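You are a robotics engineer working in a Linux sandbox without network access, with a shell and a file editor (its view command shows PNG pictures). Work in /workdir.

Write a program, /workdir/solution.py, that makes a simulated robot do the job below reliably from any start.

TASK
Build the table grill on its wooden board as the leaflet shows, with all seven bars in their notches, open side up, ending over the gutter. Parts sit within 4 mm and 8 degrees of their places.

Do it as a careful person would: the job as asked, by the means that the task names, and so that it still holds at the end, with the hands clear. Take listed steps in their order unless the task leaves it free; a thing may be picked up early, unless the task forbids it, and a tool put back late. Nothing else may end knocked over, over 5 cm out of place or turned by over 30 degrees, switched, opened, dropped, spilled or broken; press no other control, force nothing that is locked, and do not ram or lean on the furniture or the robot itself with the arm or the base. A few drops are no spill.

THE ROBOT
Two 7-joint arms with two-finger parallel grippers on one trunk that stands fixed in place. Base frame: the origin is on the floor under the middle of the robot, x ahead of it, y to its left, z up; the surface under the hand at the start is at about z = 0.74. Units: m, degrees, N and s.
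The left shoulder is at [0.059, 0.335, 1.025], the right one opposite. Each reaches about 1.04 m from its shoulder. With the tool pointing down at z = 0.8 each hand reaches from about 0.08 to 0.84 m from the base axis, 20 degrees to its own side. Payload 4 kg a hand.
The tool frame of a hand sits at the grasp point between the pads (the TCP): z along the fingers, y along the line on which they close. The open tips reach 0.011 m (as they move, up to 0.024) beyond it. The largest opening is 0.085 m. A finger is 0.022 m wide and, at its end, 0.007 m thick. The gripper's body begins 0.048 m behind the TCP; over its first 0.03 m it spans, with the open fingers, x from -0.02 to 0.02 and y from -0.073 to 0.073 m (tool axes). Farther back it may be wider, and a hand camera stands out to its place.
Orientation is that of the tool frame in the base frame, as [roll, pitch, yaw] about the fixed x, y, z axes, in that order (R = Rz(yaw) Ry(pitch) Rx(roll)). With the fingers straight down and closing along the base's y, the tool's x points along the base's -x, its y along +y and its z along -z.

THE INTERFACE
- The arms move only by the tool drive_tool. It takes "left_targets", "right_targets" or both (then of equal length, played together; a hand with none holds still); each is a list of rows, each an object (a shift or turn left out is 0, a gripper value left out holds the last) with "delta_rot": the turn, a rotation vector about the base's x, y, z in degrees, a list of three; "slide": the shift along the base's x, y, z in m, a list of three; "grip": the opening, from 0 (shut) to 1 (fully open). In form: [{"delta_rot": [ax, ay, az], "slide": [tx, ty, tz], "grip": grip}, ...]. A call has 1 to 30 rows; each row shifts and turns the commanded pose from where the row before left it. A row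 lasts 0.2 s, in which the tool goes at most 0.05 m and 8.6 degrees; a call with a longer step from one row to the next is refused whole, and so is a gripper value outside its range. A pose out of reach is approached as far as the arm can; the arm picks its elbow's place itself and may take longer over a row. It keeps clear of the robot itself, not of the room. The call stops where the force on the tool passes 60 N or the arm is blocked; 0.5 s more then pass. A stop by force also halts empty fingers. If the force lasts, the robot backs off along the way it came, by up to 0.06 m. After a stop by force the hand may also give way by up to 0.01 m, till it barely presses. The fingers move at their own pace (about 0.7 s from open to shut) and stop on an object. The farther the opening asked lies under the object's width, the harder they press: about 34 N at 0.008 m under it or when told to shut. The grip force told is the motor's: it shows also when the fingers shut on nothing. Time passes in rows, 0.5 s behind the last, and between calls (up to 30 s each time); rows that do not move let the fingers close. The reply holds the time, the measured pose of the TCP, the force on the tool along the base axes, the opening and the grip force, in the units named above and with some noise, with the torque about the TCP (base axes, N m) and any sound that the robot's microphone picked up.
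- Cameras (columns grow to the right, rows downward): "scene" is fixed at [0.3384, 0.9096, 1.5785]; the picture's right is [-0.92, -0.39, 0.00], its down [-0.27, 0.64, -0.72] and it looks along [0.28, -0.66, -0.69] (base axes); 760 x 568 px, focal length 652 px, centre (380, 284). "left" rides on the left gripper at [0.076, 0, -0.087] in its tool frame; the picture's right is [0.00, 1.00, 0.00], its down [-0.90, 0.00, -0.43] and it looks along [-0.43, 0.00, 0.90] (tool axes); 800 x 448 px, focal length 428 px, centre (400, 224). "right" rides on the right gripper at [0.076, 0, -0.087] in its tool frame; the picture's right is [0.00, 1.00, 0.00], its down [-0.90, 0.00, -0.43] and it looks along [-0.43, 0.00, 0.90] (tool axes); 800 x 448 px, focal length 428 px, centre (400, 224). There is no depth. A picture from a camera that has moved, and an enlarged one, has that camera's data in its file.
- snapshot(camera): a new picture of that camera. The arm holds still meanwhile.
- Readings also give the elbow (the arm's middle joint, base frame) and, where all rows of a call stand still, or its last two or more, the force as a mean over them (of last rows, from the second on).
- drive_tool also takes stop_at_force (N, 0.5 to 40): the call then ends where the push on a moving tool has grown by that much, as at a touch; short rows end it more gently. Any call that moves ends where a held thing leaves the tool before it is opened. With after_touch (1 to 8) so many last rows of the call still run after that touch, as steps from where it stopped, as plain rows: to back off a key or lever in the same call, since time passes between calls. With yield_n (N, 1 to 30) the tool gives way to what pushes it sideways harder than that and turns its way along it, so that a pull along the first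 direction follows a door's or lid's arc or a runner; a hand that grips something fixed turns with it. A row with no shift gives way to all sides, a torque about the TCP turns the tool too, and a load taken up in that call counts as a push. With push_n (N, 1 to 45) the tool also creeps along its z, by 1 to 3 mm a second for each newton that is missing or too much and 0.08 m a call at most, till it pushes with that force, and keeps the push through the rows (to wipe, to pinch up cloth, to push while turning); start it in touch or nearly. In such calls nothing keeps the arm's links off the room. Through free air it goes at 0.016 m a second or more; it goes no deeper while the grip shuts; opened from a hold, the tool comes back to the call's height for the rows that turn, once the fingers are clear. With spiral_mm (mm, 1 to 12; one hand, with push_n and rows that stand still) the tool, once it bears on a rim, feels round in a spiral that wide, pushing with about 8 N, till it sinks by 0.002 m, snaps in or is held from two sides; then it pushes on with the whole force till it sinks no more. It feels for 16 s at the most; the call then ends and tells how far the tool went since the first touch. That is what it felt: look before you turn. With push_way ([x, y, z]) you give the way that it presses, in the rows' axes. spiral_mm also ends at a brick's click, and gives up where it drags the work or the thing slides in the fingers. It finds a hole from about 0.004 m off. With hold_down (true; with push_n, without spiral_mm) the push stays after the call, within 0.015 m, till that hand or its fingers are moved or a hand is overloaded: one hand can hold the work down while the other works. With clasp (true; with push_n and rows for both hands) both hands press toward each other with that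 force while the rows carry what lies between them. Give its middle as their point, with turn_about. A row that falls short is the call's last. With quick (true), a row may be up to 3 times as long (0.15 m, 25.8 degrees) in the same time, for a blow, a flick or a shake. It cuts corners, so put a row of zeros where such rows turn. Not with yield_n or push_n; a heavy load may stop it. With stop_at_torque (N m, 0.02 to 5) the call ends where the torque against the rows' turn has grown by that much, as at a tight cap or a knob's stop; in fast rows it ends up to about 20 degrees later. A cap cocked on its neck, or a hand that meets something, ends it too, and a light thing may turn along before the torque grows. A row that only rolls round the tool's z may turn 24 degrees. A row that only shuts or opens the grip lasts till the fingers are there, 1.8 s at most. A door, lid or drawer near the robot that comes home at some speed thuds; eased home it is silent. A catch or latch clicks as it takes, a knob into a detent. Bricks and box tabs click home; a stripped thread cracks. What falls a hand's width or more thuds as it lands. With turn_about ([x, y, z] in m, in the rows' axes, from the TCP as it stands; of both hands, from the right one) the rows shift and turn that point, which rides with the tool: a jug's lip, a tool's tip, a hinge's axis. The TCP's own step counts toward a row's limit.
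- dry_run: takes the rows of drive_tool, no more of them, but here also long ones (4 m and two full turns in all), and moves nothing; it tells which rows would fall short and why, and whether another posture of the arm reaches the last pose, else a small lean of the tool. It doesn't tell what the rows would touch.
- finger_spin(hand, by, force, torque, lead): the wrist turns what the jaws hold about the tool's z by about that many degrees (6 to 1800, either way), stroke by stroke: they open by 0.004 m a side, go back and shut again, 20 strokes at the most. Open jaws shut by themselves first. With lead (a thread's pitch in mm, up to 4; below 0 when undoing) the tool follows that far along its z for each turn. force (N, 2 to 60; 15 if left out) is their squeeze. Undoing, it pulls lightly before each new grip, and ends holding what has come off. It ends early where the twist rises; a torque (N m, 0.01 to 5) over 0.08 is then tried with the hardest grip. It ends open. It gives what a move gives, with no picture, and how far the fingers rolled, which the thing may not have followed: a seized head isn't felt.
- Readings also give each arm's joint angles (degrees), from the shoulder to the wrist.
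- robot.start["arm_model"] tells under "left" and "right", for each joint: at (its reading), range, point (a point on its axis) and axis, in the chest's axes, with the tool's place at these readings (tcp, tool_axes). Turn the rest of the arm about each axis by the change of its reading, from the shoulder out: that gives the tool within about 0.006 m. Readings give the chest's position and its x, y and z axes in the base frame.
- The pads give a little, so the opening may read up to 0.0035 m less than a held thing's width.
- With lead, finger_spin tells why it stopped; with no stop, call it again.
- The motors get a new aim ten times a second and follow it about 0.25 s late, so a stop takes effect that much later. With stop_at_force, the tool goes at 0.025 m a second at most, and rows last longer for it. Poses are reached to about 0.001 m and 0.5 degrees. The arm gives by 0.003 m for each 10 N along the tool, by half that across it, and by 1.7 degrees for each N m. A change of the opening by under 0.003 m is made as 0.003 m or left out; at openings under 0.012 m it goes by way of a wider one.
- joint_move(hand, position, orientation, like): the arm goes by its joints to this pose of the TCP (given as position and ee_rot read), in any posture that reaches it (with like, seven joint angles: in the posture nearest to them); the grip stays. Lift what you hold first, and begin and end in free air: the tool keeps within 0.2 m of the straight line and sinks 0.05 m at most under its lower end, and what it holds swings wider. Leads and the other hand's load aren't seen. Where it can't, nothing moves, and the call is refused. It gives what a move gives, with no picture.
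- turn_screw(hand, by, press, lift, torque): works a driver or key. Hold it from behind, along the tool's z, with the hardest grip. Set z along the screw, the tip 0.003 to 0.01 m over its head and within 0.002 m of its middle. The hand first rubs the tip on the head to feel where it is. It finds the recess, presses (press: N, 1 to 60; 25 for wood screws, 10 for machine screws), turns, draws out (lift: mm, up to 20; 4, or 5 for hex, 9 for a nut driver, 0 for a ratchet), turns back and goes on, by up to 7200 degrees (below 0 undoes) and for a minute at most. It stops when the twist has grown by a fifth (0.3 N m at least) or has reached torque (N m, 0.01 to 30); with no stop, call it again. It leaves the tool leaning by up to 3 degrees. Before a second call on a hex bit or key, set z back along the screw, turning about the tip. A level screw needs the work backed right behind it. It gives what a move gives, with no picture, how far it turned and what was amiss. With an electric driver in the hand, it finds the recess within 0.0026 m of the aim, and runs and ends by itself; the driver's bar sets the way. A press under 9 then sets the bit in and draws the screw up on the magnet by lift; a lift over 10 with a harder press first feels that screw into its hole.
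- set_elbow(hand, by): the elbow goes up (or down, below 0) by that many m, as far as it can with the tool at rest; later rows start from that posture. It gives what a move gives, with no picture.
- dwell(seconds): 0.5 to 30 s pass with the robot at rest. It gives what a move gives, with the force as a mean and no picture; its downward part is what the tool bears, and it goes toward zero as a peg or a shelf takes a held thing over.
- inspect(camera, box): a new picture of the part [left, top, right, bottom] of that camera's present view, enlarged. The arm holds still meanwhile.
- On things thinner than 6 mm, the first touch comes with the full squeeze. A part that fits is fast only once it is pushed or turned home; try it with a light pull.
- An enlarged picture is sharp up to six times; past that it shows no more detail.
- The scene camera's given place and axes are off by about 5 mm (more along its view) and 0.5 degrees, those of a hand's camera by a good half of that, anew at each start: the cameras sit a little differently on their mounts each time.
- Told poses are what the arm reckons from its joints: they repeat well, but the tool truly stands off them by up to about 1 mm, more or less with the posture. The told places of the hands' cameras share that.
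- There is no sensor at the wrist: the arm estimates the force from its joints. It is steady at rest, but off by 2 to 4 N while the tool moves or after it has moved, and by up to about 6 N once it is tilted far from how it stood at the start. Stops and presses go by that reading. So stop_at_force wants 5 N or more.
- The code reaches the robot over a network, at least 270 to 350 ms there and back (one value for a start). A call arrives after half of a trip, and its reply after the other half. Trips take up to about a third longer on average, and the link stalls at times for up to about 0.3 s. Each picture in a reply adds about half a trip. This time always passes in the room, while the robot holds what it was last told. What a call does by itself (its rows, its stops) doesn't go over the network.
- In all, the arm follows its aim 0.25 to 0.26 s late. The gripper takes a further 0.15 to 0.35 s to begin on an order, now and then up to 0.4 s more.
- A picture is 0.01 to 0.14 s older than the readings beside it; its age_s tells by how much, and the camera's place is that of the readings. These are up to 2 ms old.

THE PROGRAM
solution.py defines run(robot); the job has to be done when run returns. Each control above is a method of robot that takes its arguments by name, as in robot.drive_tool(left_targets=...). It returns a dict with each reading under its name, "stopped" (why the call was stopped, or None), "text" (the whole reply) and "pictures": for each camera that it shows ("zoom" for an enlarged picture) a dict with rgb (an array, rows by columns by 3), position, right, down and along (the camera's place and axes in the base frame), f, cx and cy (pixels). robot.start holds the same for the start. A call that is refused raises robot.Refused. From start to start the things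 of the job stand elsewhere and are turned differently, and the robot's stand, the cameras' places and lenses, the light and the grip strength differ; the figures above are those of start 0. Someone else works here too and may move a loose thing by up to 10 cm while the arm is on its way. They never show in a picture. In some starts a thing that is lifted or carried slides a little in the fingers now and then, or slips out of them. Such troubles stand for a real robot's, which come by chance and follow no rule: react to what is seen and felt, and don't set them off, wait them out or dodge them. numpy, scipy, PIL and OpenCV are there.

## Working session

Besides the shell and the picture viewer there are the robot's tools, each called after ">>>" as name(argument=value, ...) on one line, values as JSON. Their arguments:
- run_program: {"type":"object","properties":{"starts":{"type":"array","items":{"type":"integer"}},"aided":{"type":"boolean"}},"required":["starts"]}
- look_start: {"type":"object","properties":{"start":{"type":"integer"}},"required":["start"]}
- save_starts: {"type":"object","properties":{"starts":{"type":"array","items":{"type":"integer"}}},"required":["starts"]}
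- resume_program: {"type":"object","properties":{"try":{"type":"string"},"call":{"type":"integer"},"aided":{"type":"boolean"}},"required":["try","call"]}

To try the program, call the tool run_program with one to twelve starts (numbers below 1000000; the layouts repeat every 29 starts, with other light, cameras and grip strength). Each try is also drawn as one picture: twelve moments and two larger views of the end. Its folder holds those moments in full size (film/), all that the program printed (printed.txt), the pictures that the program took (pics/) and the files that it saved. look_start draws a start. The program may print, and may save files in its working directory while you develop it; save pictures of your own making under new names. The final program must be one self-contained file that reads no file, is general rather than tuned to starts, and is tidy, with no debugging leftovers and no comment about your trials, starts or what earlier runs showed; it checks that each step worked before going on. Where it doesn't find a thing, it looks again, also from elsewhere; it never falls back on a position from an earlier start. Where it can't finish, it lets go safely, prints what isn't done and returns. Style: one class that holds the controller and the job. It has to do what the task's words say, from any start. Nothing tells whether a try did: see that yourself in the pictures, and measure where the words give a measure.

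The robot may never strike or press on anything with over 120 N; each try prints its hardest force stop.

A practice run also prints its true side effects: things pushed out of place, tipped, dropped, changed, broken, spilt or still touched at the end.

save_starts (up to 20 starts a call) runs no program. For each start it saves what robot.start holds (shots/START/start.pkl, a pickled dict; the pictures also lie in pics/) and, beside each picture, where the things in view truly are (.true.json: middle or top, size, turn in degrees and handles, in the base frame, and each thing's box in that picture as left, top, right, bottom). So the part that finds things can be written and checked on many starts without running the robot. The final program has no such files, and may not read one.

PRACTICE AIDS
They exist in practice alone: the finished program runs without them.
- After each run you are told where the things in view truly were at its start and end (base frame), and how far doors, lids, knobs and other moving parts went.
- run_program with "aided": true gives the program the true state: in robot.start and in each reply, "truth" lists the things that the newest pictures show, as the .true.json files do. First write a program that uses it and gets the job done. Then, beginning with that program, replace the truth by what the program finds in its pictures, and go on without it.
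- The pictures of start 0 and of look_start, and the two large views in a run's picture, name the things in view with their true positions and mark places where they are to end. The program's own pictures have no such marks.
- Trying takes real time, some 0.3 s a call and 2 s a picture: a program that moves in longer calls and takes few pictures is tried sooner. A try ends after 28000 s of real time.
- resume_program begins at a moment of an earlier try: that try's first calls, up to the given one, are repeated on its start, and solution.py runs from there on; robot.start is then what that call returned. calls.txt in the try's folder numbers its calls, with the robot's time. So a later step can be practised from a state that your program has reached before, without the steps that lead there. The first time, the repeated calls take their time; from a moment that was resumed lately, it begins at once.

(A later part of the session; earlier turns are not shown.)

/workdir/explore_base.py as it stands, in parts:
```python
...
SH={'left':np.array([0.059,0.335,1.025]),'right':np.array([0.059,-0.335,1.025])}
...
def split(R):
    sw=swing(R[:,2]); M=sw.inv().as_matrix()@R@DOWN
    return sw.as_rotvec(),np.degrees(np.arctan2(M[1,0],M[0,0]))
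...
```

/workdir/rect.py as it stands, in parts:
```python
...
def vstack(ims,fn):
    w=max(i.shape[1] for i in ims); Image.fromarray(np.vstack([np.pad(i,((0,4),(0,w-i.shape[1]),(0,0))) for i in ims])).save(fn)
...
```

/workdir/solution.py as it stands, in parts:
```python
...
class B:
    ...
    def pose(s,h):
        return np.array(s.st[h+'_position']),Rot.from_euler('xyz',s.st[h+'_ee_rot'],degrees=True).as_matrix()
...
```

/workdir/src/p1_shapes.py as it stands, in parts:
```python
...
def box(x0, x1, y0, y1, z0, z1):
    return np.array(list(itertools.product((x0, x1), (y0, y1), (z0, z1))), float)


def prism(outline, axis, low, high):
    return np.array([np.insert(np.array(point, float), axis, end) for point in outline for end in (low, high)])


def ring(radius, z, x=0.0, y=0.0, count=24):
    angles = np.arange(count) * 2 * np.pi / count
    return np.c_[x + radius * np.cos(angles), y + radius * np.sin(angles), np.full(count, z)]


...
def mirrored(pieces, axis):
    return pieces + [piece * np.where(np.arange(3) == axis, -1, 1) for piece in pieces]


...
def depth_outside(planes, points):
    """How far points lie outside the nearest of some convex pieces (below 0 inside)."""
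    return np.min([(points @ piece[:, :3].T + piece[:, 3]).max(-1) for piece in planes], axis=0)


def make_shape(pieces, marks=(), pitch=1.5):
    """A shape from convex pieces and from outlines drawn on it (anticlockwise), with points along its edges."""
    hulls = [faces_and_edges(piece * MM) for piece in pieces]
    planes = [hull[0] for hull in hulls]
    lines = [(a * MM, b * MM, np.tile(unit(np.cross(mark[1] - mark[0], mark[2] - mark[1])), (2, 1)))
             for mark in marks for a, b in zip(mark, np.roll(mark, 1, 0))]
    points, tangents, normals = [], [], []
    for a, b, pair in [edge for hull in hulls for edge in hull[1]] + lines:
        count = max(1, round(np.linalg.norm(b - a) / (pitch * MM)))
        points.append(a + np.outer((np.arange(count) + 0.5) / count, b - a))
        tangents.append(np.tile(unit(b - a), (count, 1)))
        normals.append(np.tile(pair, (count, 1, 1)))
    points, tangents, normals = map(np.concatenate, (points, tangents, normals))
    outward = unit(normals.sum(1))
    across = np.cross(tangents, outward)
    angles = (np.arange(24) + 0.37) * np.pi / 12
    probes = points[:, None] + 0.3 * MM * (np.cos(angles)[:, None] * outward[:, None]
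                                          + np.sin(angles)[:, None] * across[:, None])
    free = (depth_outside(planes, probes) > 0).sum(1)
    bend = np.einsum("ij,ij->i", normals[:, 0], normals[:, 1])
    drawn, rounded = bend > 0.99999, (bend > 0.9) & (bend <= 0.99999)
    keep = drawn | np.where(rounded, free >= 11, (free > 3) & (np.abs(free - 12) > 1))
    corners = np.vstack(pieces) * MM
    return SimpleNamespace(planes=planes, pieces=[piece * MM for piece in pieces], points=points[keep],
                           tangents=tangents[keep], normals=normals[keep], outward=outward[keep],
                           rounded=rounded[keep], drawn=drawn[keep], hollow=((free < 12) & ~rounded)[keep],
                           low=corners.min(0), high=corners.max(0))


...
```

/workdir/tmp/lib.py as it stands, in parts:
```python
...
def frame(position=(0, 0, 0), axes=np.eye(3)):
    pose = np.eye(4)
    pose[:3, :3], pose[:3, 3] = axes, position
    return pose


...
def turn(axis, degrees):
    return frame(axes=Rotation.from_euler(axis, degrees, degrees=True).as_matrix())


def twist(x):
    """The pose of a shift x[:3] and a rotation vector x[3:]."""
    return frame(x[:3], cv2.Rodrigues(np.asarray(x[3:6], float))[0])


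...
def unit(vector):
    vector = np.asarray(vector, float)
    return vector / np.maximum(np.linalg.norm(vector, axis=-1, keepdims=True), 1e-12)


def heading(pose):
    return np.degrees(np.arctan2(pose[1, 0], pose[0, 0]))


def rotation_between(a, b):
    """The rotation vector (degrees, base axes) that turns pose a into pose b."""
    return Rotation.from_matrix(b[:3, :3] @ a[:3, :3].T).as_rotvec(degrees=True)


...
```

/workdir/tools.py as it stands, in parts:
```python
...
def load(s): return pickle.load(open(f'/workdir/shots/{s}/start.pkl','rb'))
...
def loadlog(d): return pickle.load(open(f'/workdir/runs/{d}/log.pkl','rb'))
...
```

View /workdir/tmp/m1.png

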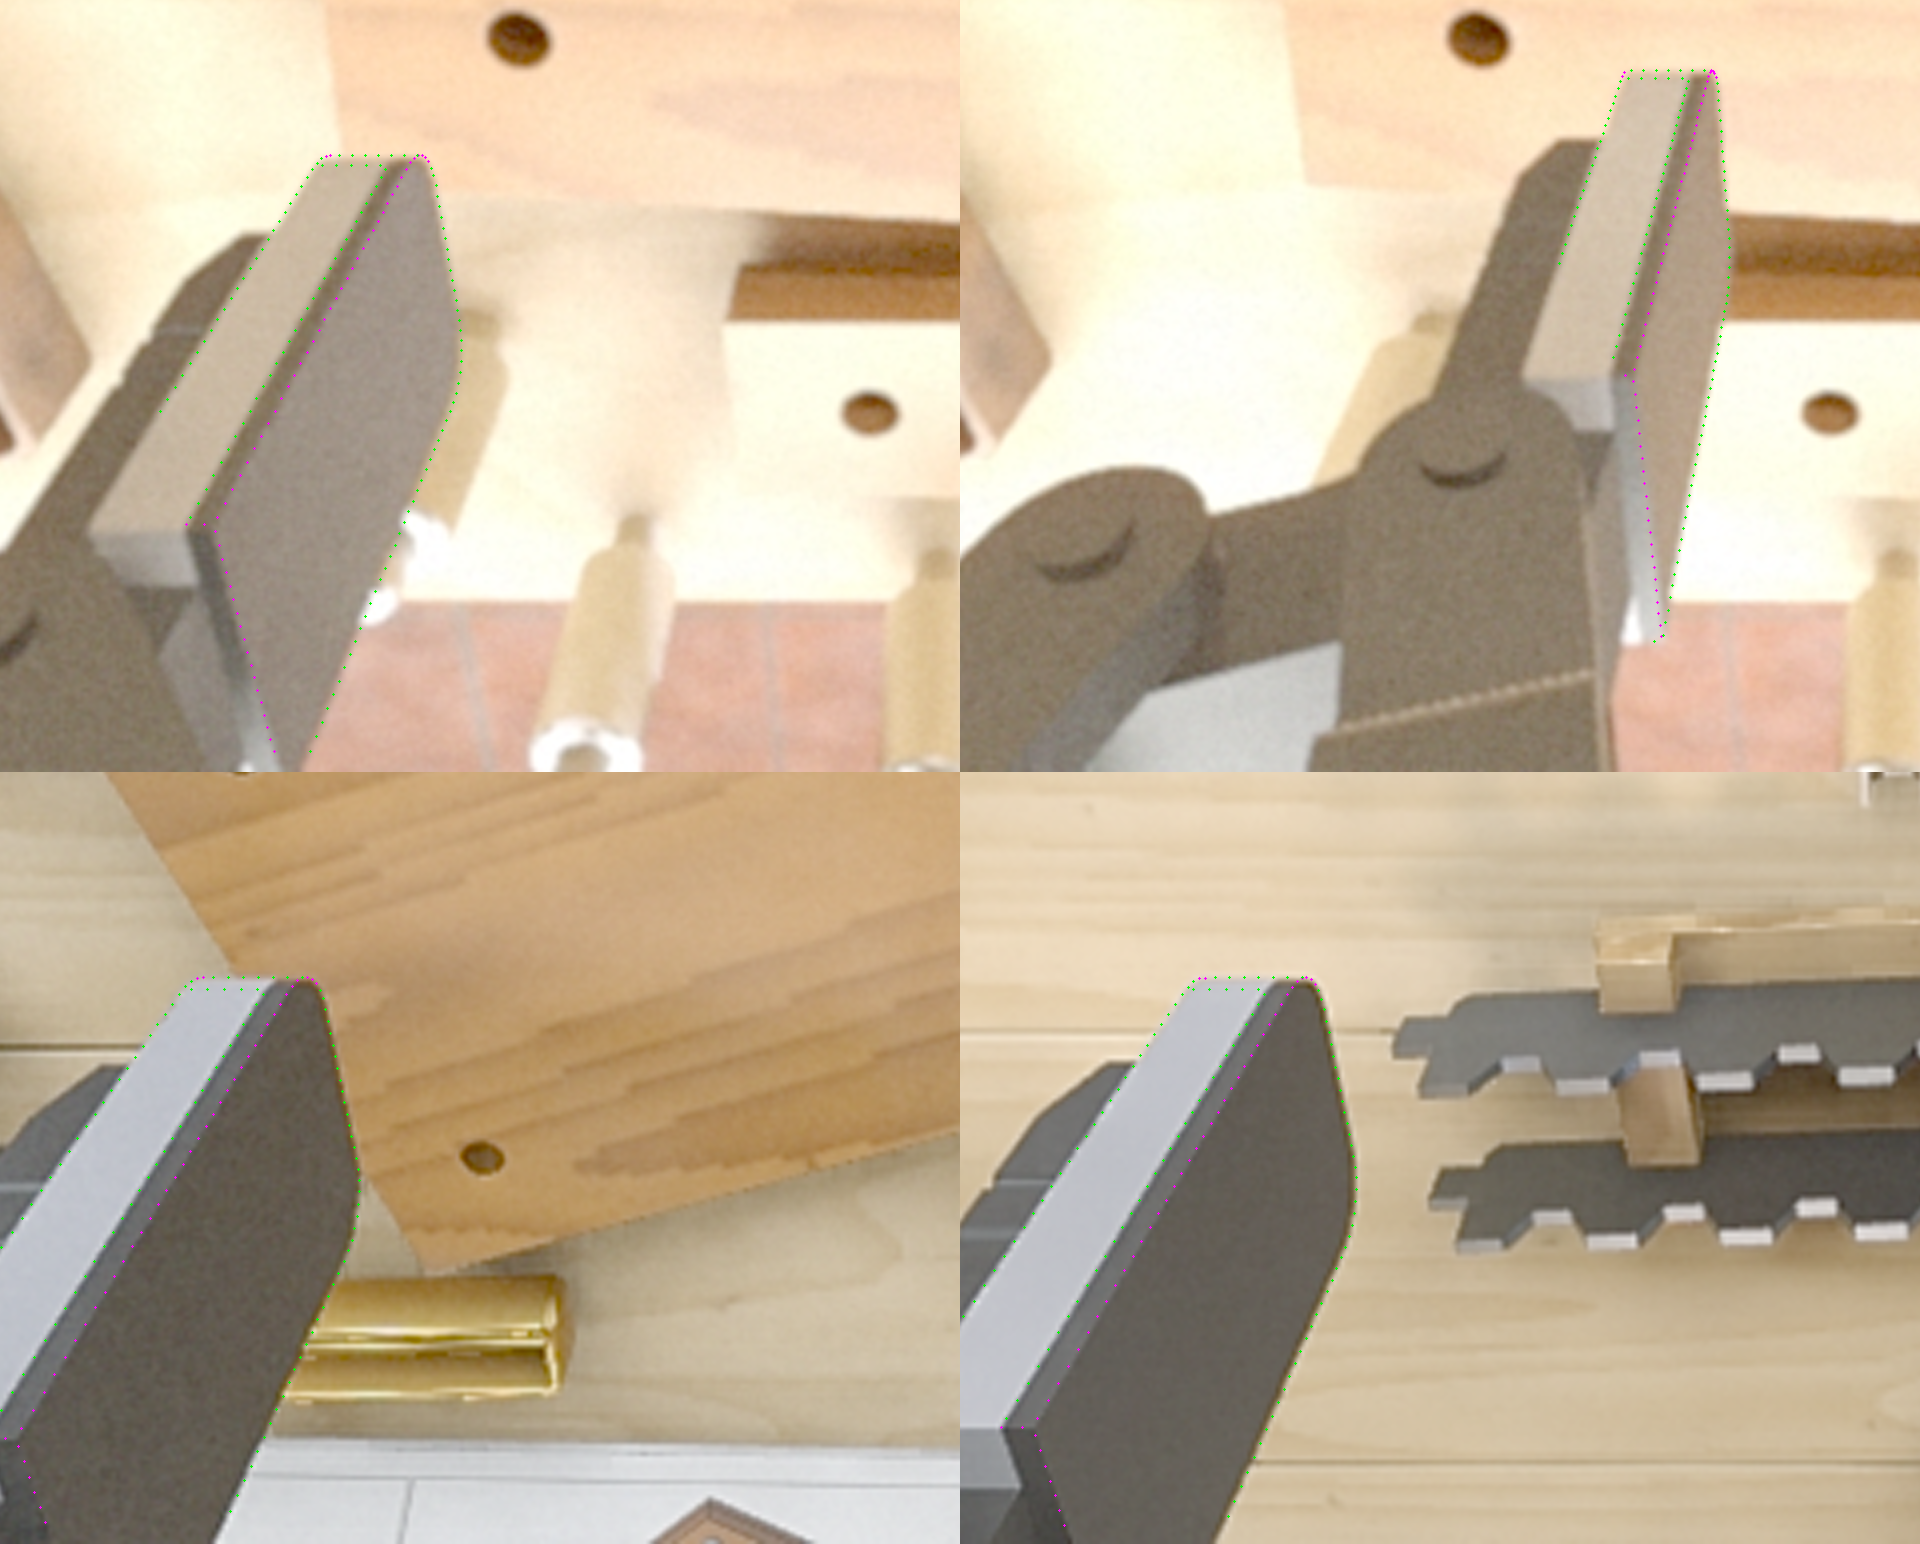

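```bash
cd /workdir
cat > tmp/t1.py <<'E'
from tools import *
S=load(0)
for h in('left','right'):
    m=S['arm_model'][h]; print(m if h=='left' else '')
import sys
exec(open('explore_base.py').read().split('class B')[0])
for run in('004_start0','005_start13'):
  last={}
  for tag,S in loadlog(run):
    if 'clock' not in S: continue
    for h in('left','right'):
        q=S[h+'_joint angles']
        if h in last and np.abs(np.array(q)-last[h]).max()<3: continue
        last[h]=np.array(q)
        R=Rot.from_euler('xyz',S[h+'_ee_rot'],degrees=True).as_matrix(); p=np.array(S[h+'_position']); W=p-.3095*R[:,2]; E=np.array(S[h+'_elbow']); s=SH[h]
        u=(W-s)/np.linalg.norm(W-s); e=E-s-u*((E-s)@u); up=np.array([0,0,1.])-u*u[2]; sw=np.degrees(np.arctan2(np.cross(up,e)@u,up@e))
        rv,yaw=split(R); az=np.degrees(np.arctan2(u[1],u[0]))
        print(h[0],p,'tilt',np.round(np.degrees(rv[:2])),'rel',round((yaw-az)%360),'d',round(np.linalg.norm(W-s),3),'swivel',round(sw),q)
E
./py tmp/t1.py
```

```text
{'at': [-11.98, 33.07, -51.1, 80.66, 25.64, 78.33, 140.41], 'range': [[-175.0, 175.0], [-126.0, 126.0], [-175.0, 175.0], [2.0, 145.0], [-175.0, 175.0], [-117.0, 117.0], [-175.0, 175.0]], 'point': [[0.06, 0.33, -0.1284], [0.0589, 0.3353, 0.0], [0.1699, 0.3653, 0.1763], [0.2789, 0.3844, 0.3553], [0.4328, 0.2493, 0.3159], [0.5126, 0.183, 0.2945], [0.5124, 0.1827, 0.127]], 'axis': [[0.0, 0.0, -1.0], [-0.2076, 0.9782, 0.0], [0.5338, 0.1133, 0.838], [0.5076, 0.7497, -0.4247], [0.754, -0.625, -0.2021], [0.638, 0.77, -0.001], [-0.0006, -0.0009, -1.0]], 'slides': [False, False, False, False, False, False, False], 'tcp': [0.5123, 0.1826, -0.015], 'tool_axes': [[-1.0, 0.001, 0.0006], [0.001, 1.0, -0.0009], [-0.0006, -0.0009, -1.0]]}

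l [0.5122 0.1827 1.0097] tilt [ 0. -0.] rel 18 d 0.561 swivel -30 [-12.0, 33.1, -51.1, 80.7, 25.6, 78.3, 140.4]
r [ 0.5105 -0.1854  1.0152] tilt [-0.  0.] rel 342 d 0.563 swivel 29 [-12.2, 32.4, -50.8, 80.4, 24.9, 78.9, 141.1]
r [ 0.4505 -0.4502  1.0497] tilt [ 0. -0.] rel 216 d 0.527 swivel 5 [-27.4, 14.8, -13.1, 89.0, 3.2, 76.5, 33.9]
l [0.55   0.1993 1.0505] tilt [-0. -0.] rel 105 d 0.61 swivel -17 [-0.9, 30.4, -28.1, 68.5, 13.7, 84.4, 64.7]
l [0.6388 0.1252 1.0321] tilt [0. 0.] rel 110 d 0.693 swivel -22 [11.6, 47.5, -24.8, 39.7, 18.2, 95.3, 62.8]
l [0.538  0.1393 1.015 ] tilt [ -0. -25.] rel 210 d 0.481 swivel -2 [26.0, 15.5, -3.4, 100.0, 18.8, 43.7, -40.6]
l [0.6384 0.1388 0.9723] tilt [0. 0.] rel 199 d 0.665 swivel -7 [15.6, 45.5, -6.5, 51.8, 4.8, 83.1, -20.8]
l [0.6386 0.1455 1.0041] tilt [-0. -0.] rel 288 d 0.673 swivel 8 [22.5, 43.9, 12.7, 49.1, -8.8, 87.4, -102.6]
l [0.6357 0.1362 1.0046] tilt [-0. -0.] rel 80 d 0.674 swivel -25 [7.5, 46.9, -30.0, 47.7, 21.4, 89.2, 90.0]
l [0.6352 0.1357 1.0046] tilt [-0.  0.] rel 59 d 0.675 swivel -29 [6.3, 47.8, -33.9, 47.2, 24.0, 90.2, 109.3]
l [0.6452 0.2153 0.9588] tilt [-21.   2.] rel 129 d 0.639 swivel -21 [-11.1, 46.9, -25.9, 59.6, -2.6, 76.3, 45.3]
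l [0.5603 0.1116 0.9244] tilt [  8. -24.] rel 234 d 0.495 swivel 7 [44.9, 29.4, 15.4, 97.8, 18.6, 39.0, -64.3]
l [0.5998 0.3006 1.0502] tilt [  8. -24.] rel 209 d 0.523 swivel 4 [18.8, 16.9, 12.7, 91.2, 9.0, 50.0, -30.7]
l [0.6216 0.4949 0.9586] tilt [ -7. -24.] rel 138 d 0.526 swivel -21 [-46.7, 34.0, -34.7, 88.8, 5.5, 41.7, 34.8]
l [0.6958 0.4325 0.9775] tilt [10. -3.] rel 68 d 0.673 swivel -31 [-17.4, 51.3, -36.5, 47.3, 37.6, 86.3, 98.9]
l [0.7125 0.4901 0.9725] tilt [-6.  2.] rel 177 d 0.735 swivel 36 [-14.9, 68.4, 65.5, 2.1, -70.6, 114.1, 1.7]
l [0.5499 0.4498 1.0507] tilt [-0. -0.] rel 167 d 0.606 swivel 53 [22.5, 42.0, 77.4, 71.5, -41.1, 95.8, 45.4]
l [0.4217 0.4565 0.8647] tilt [  1. -25.] rel 156 d 0.286 swivel 22 [17.1, 24.1, 58.3, 138.3, -83.1, 33.4, 106.9]
l [0.5211 0.4617 0.8851] tilt [-1. 20.] rel 170 d 0.602 swivel 51 [14.4, 57.6, 63.0, 72.5, -36.8, 92.9, 41.7]
l [0.5001 0.3    0.95  ] tilt [-0.  0.] rel 184 d 0.501 swivel 44 [48.1, 38.9, 74.0, 97.3, -39.0, 74.4, 34.3]
l [0.4524 0.2898 0.8807] tilt [-23.  19.] rel 222 d 0.513 swivel 51 [27.7, 54.3, 67.5, 94.3, -51.9, 99.0, 2.3]
l [0.4246 0.2652 0.8855] tilt [-0. 10.] rel 190 d 0.457 swivel 44 [52.1, 43.0, 70.6, 106.7, -39.4, 73.3, 33.2]
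l [0.4994 0.4504 1.0495] tilt [0. 0.] rel 165 d 0.565 swivel 42 [27.4, 33.5, 74.7, 82.2, -32.1, 88.1, 45.6]
r [ 0.5995 -0.201   1.05  ] tilt [-0.  0.] rel 166 d 0.651 swivel 9 [7.7, 35.8, -12.1, 56.3, 7.1, 88.8, -17.8]
r [ 0.4998 -0.1986  0.9888] tilt [  0. -25.] rel 156 d 0.418 swivel 3 [11.3, 10.4, -13.3, 112.6, 20.9, 36.0, -38.8]
r [ 0.5998 -0.2141  1.0083] tilt [-0.  0.] rel 77 d 0.627 swivel -2 [14.3, 35.1, 4.4, 64.2, -2.4, 80.9, -100.2]
r [ 0.6003 -0.1939  0.9799] tilt [-0. -0.] rel 255 d 0.619 swivel 28 [-4.1, 41.9, -38.2, 65.6, 24.8, 80.3, 59.4]
r [ 0.5949 -0.196   0.9798] tilt [ 0. -0.] rel 306 d 0.613 swivel 36 [-9.0, 44.1, -49.0, 67.1, 32.1, 81.8, 104.5]
r [ 0.5994 -0.2005  0.9501] tilt [ 0. -0.] rel 166 d 0.603 swivel 11 [5.2, 38.5, -15.3, 70.6, 9.7, 71.9, -20.6]
r [ 0.6362 -0.1951  0.9041] tilt [  1. -25.] rel 166 d 0.493 swivel 6 [9.5, 32.2, -9.9, 97.3, 24.1, 28.4, -32.8]
r [ 0.6783 -0.1732  0.9199] tilt [ -8. -18.] rel 314 d 0.592 swivel 32 [0.2, 47.6, -42.0, 73.2, 52.3, 64.4, 104.1]
r [ 0.7141 -0.2475  0.9557] tilt [16. -2.] rel 127 d 0.684 swivel 14 [-5.0, 52.7, -14.4, 43.5, -4.2, 81.6, -55.5]
r [ 0.7201 -0.2602  0.9619] tilt [20.  1.] rel 95 d 0.705 swivel 10 [-5.4, 57.3, -9.2, 33.2, -11.8, 91.0, -87.1]
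r [ 0.6004 -0.2005  0.9992] tilt [0. 0.] rel 166 d 0.627 swivel 16 [2.5, 38.0, -21.7, 63.6, 13.0, 80.9, -21.7]
r [ 0.5047 -0.2025  0.8395] tilt [  0. -25.] rel 158 d 0.355 swivel -4 [29.0, 27.3, 9.6, 125.3, 44.2, 6.1, -63.8]
r [ 0.6486 -0.2018  0.8559] tilt [-0. 24.] rel 171 d 0.734 swivel 21 [9.4, 77.5, -12.3, 8.9, 7.2, 116.9, -11.3]
r [ 0.6    -0.2008  1.0007] tilt [-0. -0.] rel 166 d 0.626 swivel 5 [10.2, 35.9, -6.2, 64.5, 3.7, 79.7, -16.0]
r [ 0.714  -0.0462  0.8816] tilt [  1. -30.] rel 153 d 0.59 swivel -3 [31.7, 46.4, 5.3, 75.1, 17.1, 33.0, -39.4]
l [0.529  0.1242 1.0065] tilt [-0. -0.] rel 24 d 0.592 swivel -26 [1.2, 35.2, -41.1, 73.3, 22.7, 79.5, 139.0]
r [ 0.4897 -0.2357  0.9846] tilt [ 0. -0.] rel 347 d 0.517 swivel 30 [-22.8, 31.0, -55.0, 90.8, 26.3, 72.1, 143.3]
r [ 0.4507 -0.3508  1.0491] tilt [0. 0.] rel 202 d 0.515 swivel 6 [-18.7, 13.1, -19.4, 91.8, 4.4, 76.0, 18.6]
l [0.5004 0.2997 1.0498] tilt [0. 0.] rel 95 d 0.556 swivel -10 [-10.8, 20.2, -21.1, 82.6, 7.4, 78.8, 79.4]
l [0.5503 0.329  0.9572] tilt [ 14. -14.] rel 56 d 0.478 swivel -11 [-6.8, 23.7, -23.3, 99.9, 33.7, 52.1, 101.5]
l [0.6139 0.2761 0.9419] tilt [30.  4.] rel 118 d 0.642 swivel -6 [16.7, 48.4, -6.7, 59.4, 30.5, 89.1, 55.0]
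l [0.5207 0.3679 0.9007] tilt [  4. -25.] rel 186 d 0.367 swivel 0 [-2.0, 18.3, 2.0, 122.3, 4.9, 14.6, -8.8]
l [0.5466 0.0739 0.991 ] tilt [-0. -0.] rel 298 d 0.618 swivel 13 [39.1, 35.9, 22.0, 67.9, -13.0, 78.5, -108.3]
l [0.4516 0.0683 0.9713] tilt [ -0. -25.] rel 225 d 0.437 swivel 2 [52.3, 15.1, 9.5, 109.7, 23.1, 39.1, -59.5]
l [0.5471 0.0615 0.9912] tilt [ 0. -0.] rel 119 d 0.624 swivel -13 [20.0, 37.5, -17.4, 65.1, 10.7, 78.8, 53.8]
l [ 0.7145 -0.008   0.9876] tilt [  6. -14.] rel 73 d 0.738 swivel -64 [32.4, 69.0, -15.6, 1.2, 28.5, 100.8, 111.0]
l [0.5502 0.0991 1.0001] tilt [-0. -0.] rel 206 d 0.614 swivel -1 [25.3, 33.7, 0.2, 68.3, 0.0, 77.9, -25.1]
l [0.4993 0.4507 1.0004] tilt [-0. -0.] rel 165 d 0.537 swivel 2 [-11.8, 22.1, 5.5, 87.4, -2.2, 70.6, 17.4]
r [0.5463 0.0741 0.9911] tilt [0. 0.] rel 230 d 0.693 swivel 29 [30.1, 52.1, -31.6, 40.0, 24.4, 92.2, 40.1]
r [0.4512 0.0683 0.9725] tilt [  0. -25.] rel 123 d 0.532 swivel 4 [52.7, 28.0, -5.9, 89.3, 30.2, 52.7, -73.9]
r [0.5457 0.0612 0.99  ] tilt [0. 0.] rel 51 d 0.685 swivel -3 [40.8, 47.4, 6.2, 44.5, -4.7, 88.4, -126.6]
r [ 0.5507 -0.2005  1.0017] tilt [30. -0.] rel 92 d 0.549 swivel 3 [-6.0, 28.9, -4.7, 84.5, -29.4, 70.4, -77.1]
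l [0.5502 0.1001 0.8999] tilt [-0. -0.] rel 115 d 0.574 swivel -14 [14.5, 40.2, -18.9, 78.4, 13.5, 63.6, 55.0]
r [ 0.5503 -0.1201  0.9902] tilt [55.  0.] rel 94 d 0.513 swivel 10 [-14.6, 37.2, -14.9, 92.5, -51.9, 66.1, -58.9]
l [0.5491 0.0994 0.9001] tilt [-0.  0.] rel 206 d 0.575 swivel 2 [27.2, 38.4, 3.7, 79.1, -2.7, 62.7, -23.1]
l [0.5506 0.0996 0.9   ] tilt [0. 0.] rel 295 d 0.575 swivel 17 [39.7, 40.0, 26.2, 79.4, -18.3, 64.8, -100.9]
l [0.5504 0.1    0.8997] tilt [ 0. -0.] rel 206 d 0.575 swivel 1 [27.0, 38.5, 3.3, 78.9, -2.0, 62.6, -23.6]
```

```bash
cd /workdir && python3 - <<'E'
p='src/p1_shapes.py'; s=open(p).read()
s=s.replace('''    return np.min([(points @ piece[:, :3].T + piece[:, 3]).max(-1) for piece in planes], axis=0)
''','''    return np.min([(points @ piece[:, :3].T + piece[:, 3]).max(-1) for piece in planes], axis=0)
''')
s=s.replace('''    return SimpleNamespace(planes=planes, pieces=[piece * MM for piece in pieces], points=points[keep],
                           tangents=tangents[keep], normals=normals[keep], outward=outward[keep],
                           rounded=rounded[keep], drawn=drawn[keep], hollow=((free < 12) & ~rounded)[keep],
                           low=corners.min(0), high=corners.max(0))
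''','''    return SimpleNamespace(planes=planes, corners=corners, low=corners.min(0), high=corners.max(0),
                           points=points[keep], tangents=tangents[keep], normals=normals[keep],
                           outward=outward[keep], rounded=rounded[keep], drawn=drawn[keep],
                           hollow=((free < 12) & ~rounded)[keep])
''')
s+='''

def tip_reach(opening):
    """How far (mm) the fingertips lie beyond the TCP at this opening (mm)."""
    return np.sqrt(57.5 ** 2 - (opening / 2 - 5.7) ** 2) - 33


@lru_cache(None)
def gripper_shape(opening):
    """The room that a hand takes at this opening (mm), in its tool frame."""
    y, tip = opening / 2, tip_reach(opening)
    knuckle = prism([(y + 2, tip - 6), (y + 10, tip - 6), (y + 13, tip - 10), (y + 31.5, tip - 48), (y + 2, tip - 48)],
                    0, -8, 8)
    wide = min(y + 42, 73)
    links = prism([(y + 2, tip - 38), (y + 14, tip - 38), (y + 32, tip - 46), (wide, -66), (wide, -90), (8, -90),
                   (8, -70)], 0, -20, 20)
    body = [box(-36, 36, -42, 42, -100, -70), box(-59, -30, -18, 18, -122, -82), box(36, 98, -24, 24, -116, -82),
            box(30, 78, -46, 46, -200, -134), np.vstack([ring(50, -100, count=8), ring(50, -350, count=8)])]
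    return make_shape(mirrored([box(-11, 11, y, y + 8, tip - 37.5, tip), knuckle, links], 1) + body, pitch=4.0)


@lru_cache(None)
def pads_shape(opening):
    """The two finger pads as the hand's camera sees them, and what hides them in part."""
    y, tip = opening / 2 + 0.1, tip_reach(opening)
    outline = [(11, tip - 37.2)] + [(7 + 4 * np.cos(a), tip - 4 + 4 * np.sin(a)) for a in np.linspace(0, np.pi / 2, 5)]
    plate = prism(outline + [(-x, z) for x, z in outline], 1, y, y + 6.6)
    backs = [np.array([(11, a, tip - 37.2), (11, b, tip - 37.2), (11, b, tip - 4), (11, a, tip - 4)])
             for a, b in ((y + 1.45, y + 6.6), (-y - 6.6, -y - 1.45))]
    cover = [box(-7, 7, y + 1.5, y + 13, tip - 50, tip - 6), box(-20, 20, y + 1, y + 32, tip - 60, tip - 38.5)]
    return make_shape(mirrored([plate], 1), backs, 1.0), make_shape(mirrored(cover, 1), pitch=9.0)
'''
open(p,'w').write(s)
E
cat > src/p4_arms.py <<'E'


# ---------------------------------------------------------------- the arms' reach

SIDE = dict(left=1, right=-1)
SHOULDER = {hand: np.array([0.059, 0.335 * side, 1.025]) for hand, side in SIDE.items()}
UPPER_ARM, FOREARM, WRIST = 0.4208, 0.3143, 0.3095
DOWN = np.diag([-1.0, 1.0, -1.0])
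MOUNT = frame((0.076, 0, -0.087), np.array([(0, 1, 0), (-0.903, 0, -0.42964), (-0.42964, 0, 0.903)]).T)


def to_posture(hand, pose):
    """A tool pose as its position, its lean (two angles) and its yaw within the range of the last joint."""
    way = pose[:3, 2]
    lean = unit((way[1], -way[0], 0)) * np.arccos(np.clip(-way[2], -1, 1))
    yaw = heading(twist(np.r_[0, 0, 0, -lean])[:3, :3] @ pose[:3, :3] @ DOWN)
    arm = pose[:3, 3] - WRIST * way - SHOULDER[hand]
    stop = np.degrees(np.arctan2(arm[1], arm[0])) - 20 * SIDE[hand]
    return np.r_[pose[:3, 3], lean[:2] / DEG, stop + (yaw - stop) % 360]


def from_posture(posture):
    return twist(np.r_[posture[:3], posture[3:5] * DEG, 0]) @ turn("z", posture[5]) @ frame(axes=DOWN)


def between(hand, start, end, step=0.04, angle=7.0):
    """The poses of a straight move, from the first step to the end."""
    a, b = to_posture(hand, start), to_posture(hand, end)
    count = int(np.ceil(max(np.linalg.norm((b - a)[:3]) / step, np.linalg.norm((b - a)[3:]) / angle, 1e-6)))
    return [from_posture(a + (b - a) * k / count) for k in range(1, count + 1)]


def rows_along(start, poses):
    return [dict(slide=(b[:3, 3] - a[:3, 3]).tolist(), delta_rot=rotation_between(a, b).tolist())
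            for a, b in zip([start] + poses, poses)]
E
cat > tmp/exp_survey.py <<'E'

import pickle,time
class X:
    def __init__(s,robot): s.robot=robot; s.state=robot.start; s.log=[]
    def tool(s,h): return frame(s.state[h+'_position'],Rotation.from_euler('xyz',s.state[h+'_ee_rot'],degrees=True).as_matrix())
    def drive(s,goals,grip=None,**kw):
        rows={}
        for h,ps in goals.items():
            poses=[s.tool(h)]
            for p in ps: poses+=between(h,poses[-1],p)
            rows[h]=rows_along(poses[0],poses[1:])
        n=max(map(len,rows.values()))+1
        for h,r in rows.items():
            r+=[dict(slide=[0,0,0]) for _ in range(n-len(r))]
            if grip is not None: r[0]['grip']=grip/85
        for i in range(0,n,30): s.state=s.robot.drive_tool(**{h+'_targets':r[i:i+30] for h,r in rows.items()},**kw)
        for h,ps in goals.items(): print(h,np.round(ps[-1][:3,3],3),np.round((s.tool(h)-ps[-1])[:3,3]*1000,1),np.round(rotation_between(ps[-1],s.tool(h)),2),s.state['stopped'],s.state[h+'_joint angles'],s.state['clock'])
    def snap(s,h,tag):
        P=s.robot.snapshot(camera=h)['pictures'][h]
        s.log.append(dict(P,tag=tag,h=h,tool=s.tool(h),w=s.state[h+'_opening']*1000))
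def down_view(x,y,z=TABLE+0.43,yaw=180):
    T=from_posture(np.r_[0,0,0,0,0,yaw])@turn('y',25.4)
    T[:3,3]=np.array([x,y,z])-T[:3,:3]@MOUNT[:3,3]
    return T
def run(robot):
    s=X(robot)
    for h in HANDS: s.log.append(dict(robot.start['pictures'][h],tag='start',h=h,tool=s.tool(h),w=s.state[h+'_opening']*1000))
    first=True
    for x,yl,yr in((0.47,0.42,-0.12),(0.70,0.42,-0.12),(0.70,0.14,-0.42),(0.47,0.14,-0.42)):
        s.drive(dict(left=[down_view(x,yl)],right=[down_view(x,yr)]),grip=20 if first else None); first=False
        for h in HANDS: s.snap(h,'survey')
    for h in HANDS:
        o='right' if h=='left' else 'left'
        for k,yaw in enumerate((90,270) if h=='left' else (270,90)):
            T=from_posture(np.r_[0.6,0.06,1.0,0,0,yaw])
            s.drive({h:[T],o:[down_view(0.5,0.45*SIDE[o])]} if k==0 else {h:[T]},grip=50 if k else None); s.snap(h,'extra')
        s.drive({h:[down_view(0.5,0.45*SIDE[h])]})
    pickle.dump(s.log,open('views.pkl','wb'))
E
cat src/p0*.py src/p1*.py src/p4*.py tmp/exp_survey.py > solution.py && ./py -c "
import solution as s,numpy as np
T=s.down_view(.5,.2); print((T@s.MOUNT).round(3)); print(s.to_posture('left',T)); 
import time;t=time.time();g=s.gripper_shape(20);print(len(g.points),time.time()-t)"
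```

```text
[[-0.00e+00 -1.00e+00 -1.00e-03  5.00e-01]
 [-1.00e+00  0.00e+00  0.00e+00  2.00e-01]
 [ 0.00e+00  1.00e-03 -1.00e+00  1.17e+00]
 [ 0.00e+00  0.00e+00  0.00e+00  1.00e+00]]
[ 4.68663874e-01  2.00000000e-01  1.05881076e+00 -3.11060287e-15
 -2.54000000e+01  1.80000000e+02]
1497 0.03157472610473633
```

>>> run_program(starts=[0,1,2,3,4,5,6,7,8,9,10,11])

```text
start 0: the program ran to its end; ended at 50 s after 22 calls; force stops 0; side effects: none; picture: runs/006_start0/film.png
truly, at the start (base frame, m): wooden grill board middle [0.639, 0.139, 0.752], turned 109.0 degrees; steel grill leg middle [0.431, 0.265, 0.772], turned 55.0 degrees; steel grill leg middle [0.478, 0.282, 0.772], turned 113.0 degrees; steel grill leg middle [0.442, -0.177, 0.772], turned 3.0 degrees; steel grill leg middle [0.423, 0.077, 0.772], turned 170.0 degrees; black fire pan middle [0.707, 0.467, 0.78], turned 162.0 degrees; brown ember pan middle [0.496, 0.46, 0.752], turned -87.0 degrees; brass grease gutter middle [0.806, -0.043, 0.75], turned -88.0 degrees; notched rail middle [0.692, -0.192, 0.765], turned -87.0 degrees; notched rail middle [0.74, -0.19, 0.765], turned -87.0 degrees; steel channel bar middle [0.547, -0.138, 0.748], turned 69.0 degrees; steel channel bar middle [0.405, -0.031, 0.748], turned 179.0 degrees; steel channel bar middle [0.548, -0.058, 0.748], turned -93.0 degrees; steel channel bar middle [0.555, -0.202, 0.748], turned -89.0 degrees; steel channel bar middle [0.502, -0.246, 0.748], turned -83.0 degrees; steel channel bar middle [0.534, -0.301, 0.748], turned -89.0 degrees
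truly, at the end (base frame, m): wooden grill board middle [0.639, 0.139, 0.752], turned 109.0 degrees; steel grill leg middle [0.431, 0.265, 0.772], turned 55.0 degrees; steel grill leg middle [0.478, 0.282, 0.772], turned 113.0 degrees; steel grill leg middle [0.442, -0.177, 0.772], turned 3.0 degrees; steel grill leg middle [0.423, 0.077, 0.772], turned 170.0 degrees; black fire pan middle [0.707, 0.467, 0.78], turned 162.0 degrees; brown ember pan middle [0.496, 0.46, 0.752], turned -87.0 degrees; brass grease gutter middle [0.806, -0.043, 0.75], turned -88.0 degrees; notched rail middle [0.692, -0.192, 0.765], turned -87.0 degrees; notched rail middle [0.74, -0.19, 0.765], turned -87.0 degrees; steel channel bar middle [0.547, -0.138, 0.748], turned 69.0 degrees; steel channel bar middle [0.405, -0.031, 0.748], turned 179.0 degrees; steel channel bar middle [0.548, -0.058, 0.748], turned -93.0 degrees; steel channel bar middle [0.555, -0.202, 0.748], turned -89.0 degrees; steel channel bar middle [0.502, -0.246, 0.748], turned -83.0 degrees; steel channel bar middle [0.534, -0.301, 0.748], turned -89.0 degrees
left [0.439 0.42  1.059] [ 1.  -1.   0.3] [0.09 0.1  0.24] None [-37.6, -4.3, -16.2, 113.7, -13.6, 47.3, 28.2] 6.1
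right [ 0.439 -0.12   1.059] [-0.8 -0.6  1.2] [-0.18 -0.    0.01] None [19.6, 4.6, -22.3, 105.3, 23.2, 53.2, -52.7] 6.1
left [0.669 0.42  1.059] [0.2 0.3 0.2] [ 0.18 -0.1  -0.31] None [-22.8, 26.3, -19.2, 77.1, 6.7, 52.5, 4.8] 9.5
right [ 0.669 -0.12   1.059] [ 0.6 -0.3 -0.3] [0. 0. 0.] None [14.0, 31.3, -17.4, 68.8, 23.6, 59.8, -35.3] 9.5
left [0.669 0.14  1.059] [-0.5  1.2  0.8] [-0.27 -0.1   0.37] None [14.1, 29.4, -12.9, 71.2, 19.4, 57.6, -31.7] 13.8
right [ 0.669 -0.42   1.059] [-1.  -0.2 -1.2] [0.09 0.   0.04] None [-25.2, 26.8, -23.1, 77.2, 9.2, 52.7, 2.7] 13.8
left [0.439 0.14  1.059] [ 0.4 -0.6 -0.7] [ 0.09 -0.1  -0.16] None [22.3, 2.7, -15.9, 107.4, 20.9, 51.3, -48.4] 17.8
right [ 0.439 -0.42   1.059] [0.  0.1 0.8] [0.09 0.   0.04] None [-44.9, -4.4, -22.2, 113.6, -15.1, 47.7, 30.3] 17.8
left [0.6  0.06 1.  ] [ 0.  -1.   0.6] [-0.  -0.1 -0.1] None [14.9, 46.8, -31.4, 49.2, 22.4, 88.5, 52.1] 22.7
right [ 0.469 -0.45   1.059] [ 0.  -0.3 -0.3] [0.09 0.   0.04] None [-44.9, 1.5, -21.4, 108.7, -12.9, 47.3, 30.5] 22.7
left [0.6  0.06 1.  ] [ 0.3 -1.3  0.3] [-0.2 -0.1  0. ] None [28.9, 43.4, 6.0, 50.3, -4.3, 86.2, -114.2] 29.4
left [0.469 0.45  1.059] [0.  1.1 0.4] [-0.18 -0.1   0.31] None [-17.4, 0.5, 6.7, 109.4, -13.8, 47.4, 30.9] 34.0
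right [0.6  0.06 1.  ] [ 0.2  0.1 -0.7] [-0.4 -0.1  0. ] None [30.6, 61.4, -39.9, 18.6, 35.8, 104.0, 47.3] 38.2
left [0.469 0.45  1.059] [ 0.1 -0.2 -0.2] [-0.18 -0.1  -0.09] None [-17.3, 0.6, 6.6, 109.4, -14.0, 47.4, 31.5] 38.2
right [0.6  0.06 1.  ] [ 0.4 -0.4 -0.5] [-0.3  0.  -0.1] None [32.5, 60.0, -23.1, 18.5, 20.6, 103.0, -129.9] 44.9
right [ 0.469 -0.45   1.059] [ 0.  -0.3  0.3] [-0.36 -0.1   0.13] None [-96.5, 12.1, -83.8, 107.8, 7.8, 46.2, 11.5] 49.9

start 1: the program ran to its end; ended at 49 s after 22 calls; force stops 0; side effects: none; picture: runs/006_start1/film.png
truly, at the start (base frame, m): wooden grill board middle [0.605, 0.113, 0.752], turned -92.0 degrees; steel grill leg middle [0.441, 0.289, 0.772], turned -16.0 degrees; steel grill leg middle [0.585, -0.06, 0.772], turned -54.0 degrees; steel grill leg middle [0.488, -0.055, 0.772], turned -53.0 degrees; steel grill leg middle [0.427, 0.074, 0.772], turned 25.0 degrees; black fire pan middle [0.755, 0.503, 0.78], turned 107.0 degrees; brown ember pan middle [0.507, 0.454, 0.752], turned -90.0 degrees; brass grease gutter middle [0.783, 0.01, 0.75], turned 91.0 degrees; notched rail middle [0.674, -0.178, 0.765], turned -93.0 degrees; notched rail middle [0.722, -0.181, 0.765], turned -93.0 degrees; steel channel bar middle [0.413, -0.204, 0.748], turned 175.0 degrees; steel channel bar middle [0.54, -0.124, 0.748], turned -89.0 degrees; steel channel bar middle [0.535, -0.201, 0.748], turned -79.0 degrees; steel channel bar middle [0.89, -0.263, 0.748], turned -49.0 degrees; steel channel bar middle [0.545, -0.466, 0.748], turned 66.0 degrees; steel channel bar middle [0.534, -0.279, 0.748], turned -95.0 degrees
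truly, at the end (base frame, m): wooden grill board middle [0.605, 0.113, 0.752], turned -92.0 degrees; steel grill leg middle [0.441, 0.289, 0.772], turned -16.0 degrees; steel grill leg middle [0.585, -0.06, 0.772], turned -54.0 degrees; steel grill leg middle [0.488, -0.055, 0.772], turned -53.0 degrees; steel grill leg middle [0.427, 0.074, 0.772], turned 25.0 degrees; black fire pan middle [0.755, 0.503, 0.78], turned 107.0 degrees; brown ember pan middle [0.507, 0.454, 0.752], turned -90.0 degrees; brass grease gutter middle [0.783, 0.01, 0.75], turned 91.0 degrees; notched rail middle [0.674, -0.178, 0.765], turned -93.0 degrees; notched rail middle [0.722, -0.181, 0.765], turned -93.0 degrees; steel channel bar middle [0.413, -0.204, 0.748], turned 175.0 degrees; steel channel bar middle [0.54, -0.124, 0.748], turned -89.0 degrees; steel channel bar middle [0.535, -0.201, 0.748], turned -79.0 degrees; steel channel bar middle [0.89, -0.263, 0.748], turned -49.0 degrees; steel channel bar middle [0.545, -0.466, 0.748], turned 66.0 degrees; steel channel bar middle [0.534, -0.279, 0.748], turned -95.0 degrees
left [0.439 0.42  1.059] [ 1.3 -0.5  0.2] [-0.09 -0.1   0.06] None [-18.0, -4.6, 2.1, 114.3, -11.6, 46.8, 26.3] 6.1
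right [ 0.439 -0.12   1.059] [-0.3  0.7 -0.6] [0. 0. 0.] None [20.6, 4.7, -21.4, 105.5, 23.2, 52.9, -53.0] 6.1
left [0.669 0.42  1.059] [-0.5 -0.2  0.9] [-0.09  0.1  -0.14] None [-10.4, 24.9, 0.8, 77.4, -6.4, 53.0, 13.9] 9.5
right [ 0.669 -0.12   1.059] [ 0.1 -0.4  0.1] [-0.09  0.   -0.04] None [13.6, 31.3, -18.2, 68.8, 24.2, 60.0, -35.7] 9.5
left [0.669 0.14  1.059] [-0.2  0.1 -0.7] [0.18 0.1  0.09] None [24.4, 28.9, 4.7, 71.2, 8.0, 56.5, -23.9] 13.4
right [ 0.669 -0.42   1.059] [-0.8 -0.1 -0. ] [0. 0. 0.] None [-25.7, 27.0, -24.0, 77.0, 9.9, 52.9, 2.2] 13.4
left [0.439 0.14  1.059] [-0.2  0.1  0.6] [0.09 0.   0.04] None [39.3, 2.0, 1.8, 107.7, 19.5, 51.4, -47.2] 16.7
right [ 0.439 -0.42   1.059] [ 0.5  0.6 -0.3] [-0.09 -0.1  -0.04] None [-45.7, -4.4, -23.3, 113.8, -15.1, 47.4, 30.1] 16.7
left [0.6  0.06 1.  ] [ 0.2  0.3 -0.1] [-0.2  0.1  0.1] None [20.9, 44.4, -13.6, 49.8, 9.3, 86.6, 58.6] 21.6
right [ 0.469 -0.45   1.059] [-0.2  0.2  0.1] [-0.09 -0.    0.06] None [-45.7, 1.4, -22.4, 108.6, -12.6, 47.2, 30.2] 21.6
left [0.6  0.06 1.  ] [0.  0.3 0.1] [-0.3 -0.   0. ] None [35.5, 44.0, 23.0, 51.1, -16.0, 87.2, -107.8] 28.5
left [0.469 0.45  1.059] [-0.3 -0.7  0.7] [-0.18  0.   -0.19] None [-0.5, 0.1, 23.5, 109.8, -14.0, 47.6, 31.6] 33.0
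right [0.6  0.06 1.  ] [-0.1 -0.3  0.2] [-0.1  0.3 -0.1] None [30.9, 61.5, -38.1, 17.6, 33.8, 104.5, 47.9] 37.3
left [0.469 0.45  1.059] [ 0.   0.  -0.4] [-0.18  0.   -0.09] None [-0.6, 0.2, 23.6, 109.8, -14.1, 47.5, 31.7] 37.3
right [0.6  0.06 1.  ] [0.6 0.1 0.7] [-0.   0.   0.2] None [32.4, 59.8, -22.7, 18.7, 20.0, 102.8, -129.5] 44.1
right [ 0.469 -0.45   1.059] [-0.2  0.4  0.2] [-0.27 -0.   -0.13] None [-96.8, 13.9, -86.2, 107.7, 11.4, 46.7, 7.7] 49.1

start 2: the program ran to its end; ended at 48 s after 22 calls; force stops 0; side effects: none; picture: runs/006_start2/film.png
truly, at the start (base frame, m): wooden grill board middle [0.59, -0.013, 0.752], turned -89.0 degrees; steel grill leg middle [0.425, -0.094, 0.772], turned 2.0 degrees; steel grill leg middle [0.65, -0.211, 0.772], turned 77.0 degrees; steel grill leg middle [0.461, -0.13, 0.772], turned 48.0 degrees; steel grill leg middle [0.413, -0.205, 0.772], turned -27.0 degrees; black fire pan middle [0.672, 0.393, 0.78], turned 90.0 degrees; brown ember pan middle [0.481, 0.423, 0.752], turned -87.0 degrees; brass grease gutter middle [0.737, -0.013, 0.75], turned -88.0 degrees; notched rail middle [0.709, -0.345, 0.765], turned -83.0 degrees; notched rail middle [0.757, -0.339, 0.765], turned -83.0 degrees; steel channel bar middle [0.534, -0.175, 0.748], turned -89.0 degrees; steel channel bar middle [0.53, -0.225, 0.748], turned -91.0 degrees; steel channel bar middle [0.517, -0.267, 0.748], turned -94.0 degrees; steel channel bar middle [0.51, -0.314, 0.748], turned -90.0 degrees; steel channel bar middle [0.522, -0.36, 0.748], turned -89.0 degrees; steel channel bar middle [0.536, -0.412, 0.748], turned -85.0 degrees
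truly, at the end (base frame, m): wooden grill board middle [0.59, -0.013, 0.752], turned -89.0 degrees; steel grill leg middle [0.425, -0.094, 0.772], turned 2.0 degrees; steel grill leg middle [0.65, -0.211, 0.772], turned 77.0 degrees; steel grill leg middle [0.461, -0.13, 0.772], turned 48.0 degrees; steel grill leg middle [0.413, -0.205, 0.772], turned -27.0 degrees; black fire pan middle [0.672, 0.393, 0.78], turned 90.0 degrees; brown ember pan middle [0.481, 0.423, 0.752], turned -87.0 degrees; brass grease gutter middle [0.737, -0.013, 0.75], turned -88.0 degrees; notched rail middle [0.709, -0.345, 0.765], turned -83.0 degrees; notched rail middle [0.757, -0.339, 0.765], turned -83.0 degrees; steel channel bar middle [0.534, -0.175, 0.748], turned -89.0 degrees; steel channel bar middle [0.53, -0.225, 0.748], turned -91.0 degrees; steel channel bar middle [0.517, -0.267, 0.748], turned -94.0 degrees; steel channel bar middle [0.51, -0.314, 0.748], turned -90.0 degrees; steel channel bar middle [0.522, -0.36, 0.748], turned -89.0 degrees; steel channel bar middle [0.536, -0.412, 0.748], turned -85.0 degrees
left [0.439 0.42  1.059] [-1.   0.5 -0.3] [ 0.   0.1 -0.1] None [-8.3, -5.1, 11.1, 114.7, -10.0, 46.8, 25.0] 6.1
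right [ 0.439 -0.12   1.059] [-0.8 -0.3 -0.2] [-0.09  0.   -0.24] None [2.9, 6.2, -41.2, 105.1, 26.6, 54.1, -56.2] 6.1
left [0.669 0.42  1.059] [ 0.4 -1.1  0.3] [ 0.09 -0.   -0.06] None [-4.7, 24.9, 9.5, 77.7, -11.6, 53.2, 17.5] 9.5
right [ 0.669 -0.12   1.059] [-0.1 -0.2 -0.8] [0.27 0.2  0.23] None [3.9, 34.6, -37.1, 68.5, 37.0, 63.7, -43.0] 9.5
left [0.669 0.14  1.059] [-0.4  0.5  0.1] [ 0.09 -0.   -0.06] None [30.2, 28.9, 14.7, 71.7, 1.1, 56.1, -19.0] 13.1
right [ 0.669 -0.42   1.059] [-0.3 -0.7  0.2] [0.09 0.   0.04] None [-36.9, 31.5, -44.8, 76.3, 25.3, 55.7, -8.2] 13.1
left [0.439 0.14  1.059] [0.1 0.5 0.3] [ 0.  -0.1  0.3] None [50.1, 1.7, 13.1, 108.2, 19.2, 51.0, -47.1] 16.5
right [ 0.439 -0.42   1.059] [ 0.1  0.8 -0.2] [-0.18 -0.3  -0.29] None [-80.7, -6.8, -53.3, 113.5, -21.9, 49.0, 37.6] 16.5
left [0.6  0.06 1.  ] [-0.8  0.1  0. ] [-0.1  0.1 -0. ] None [24.7, 43.7, -4.2, 50.1, 2.7, 86.3, 62.1] 21.3
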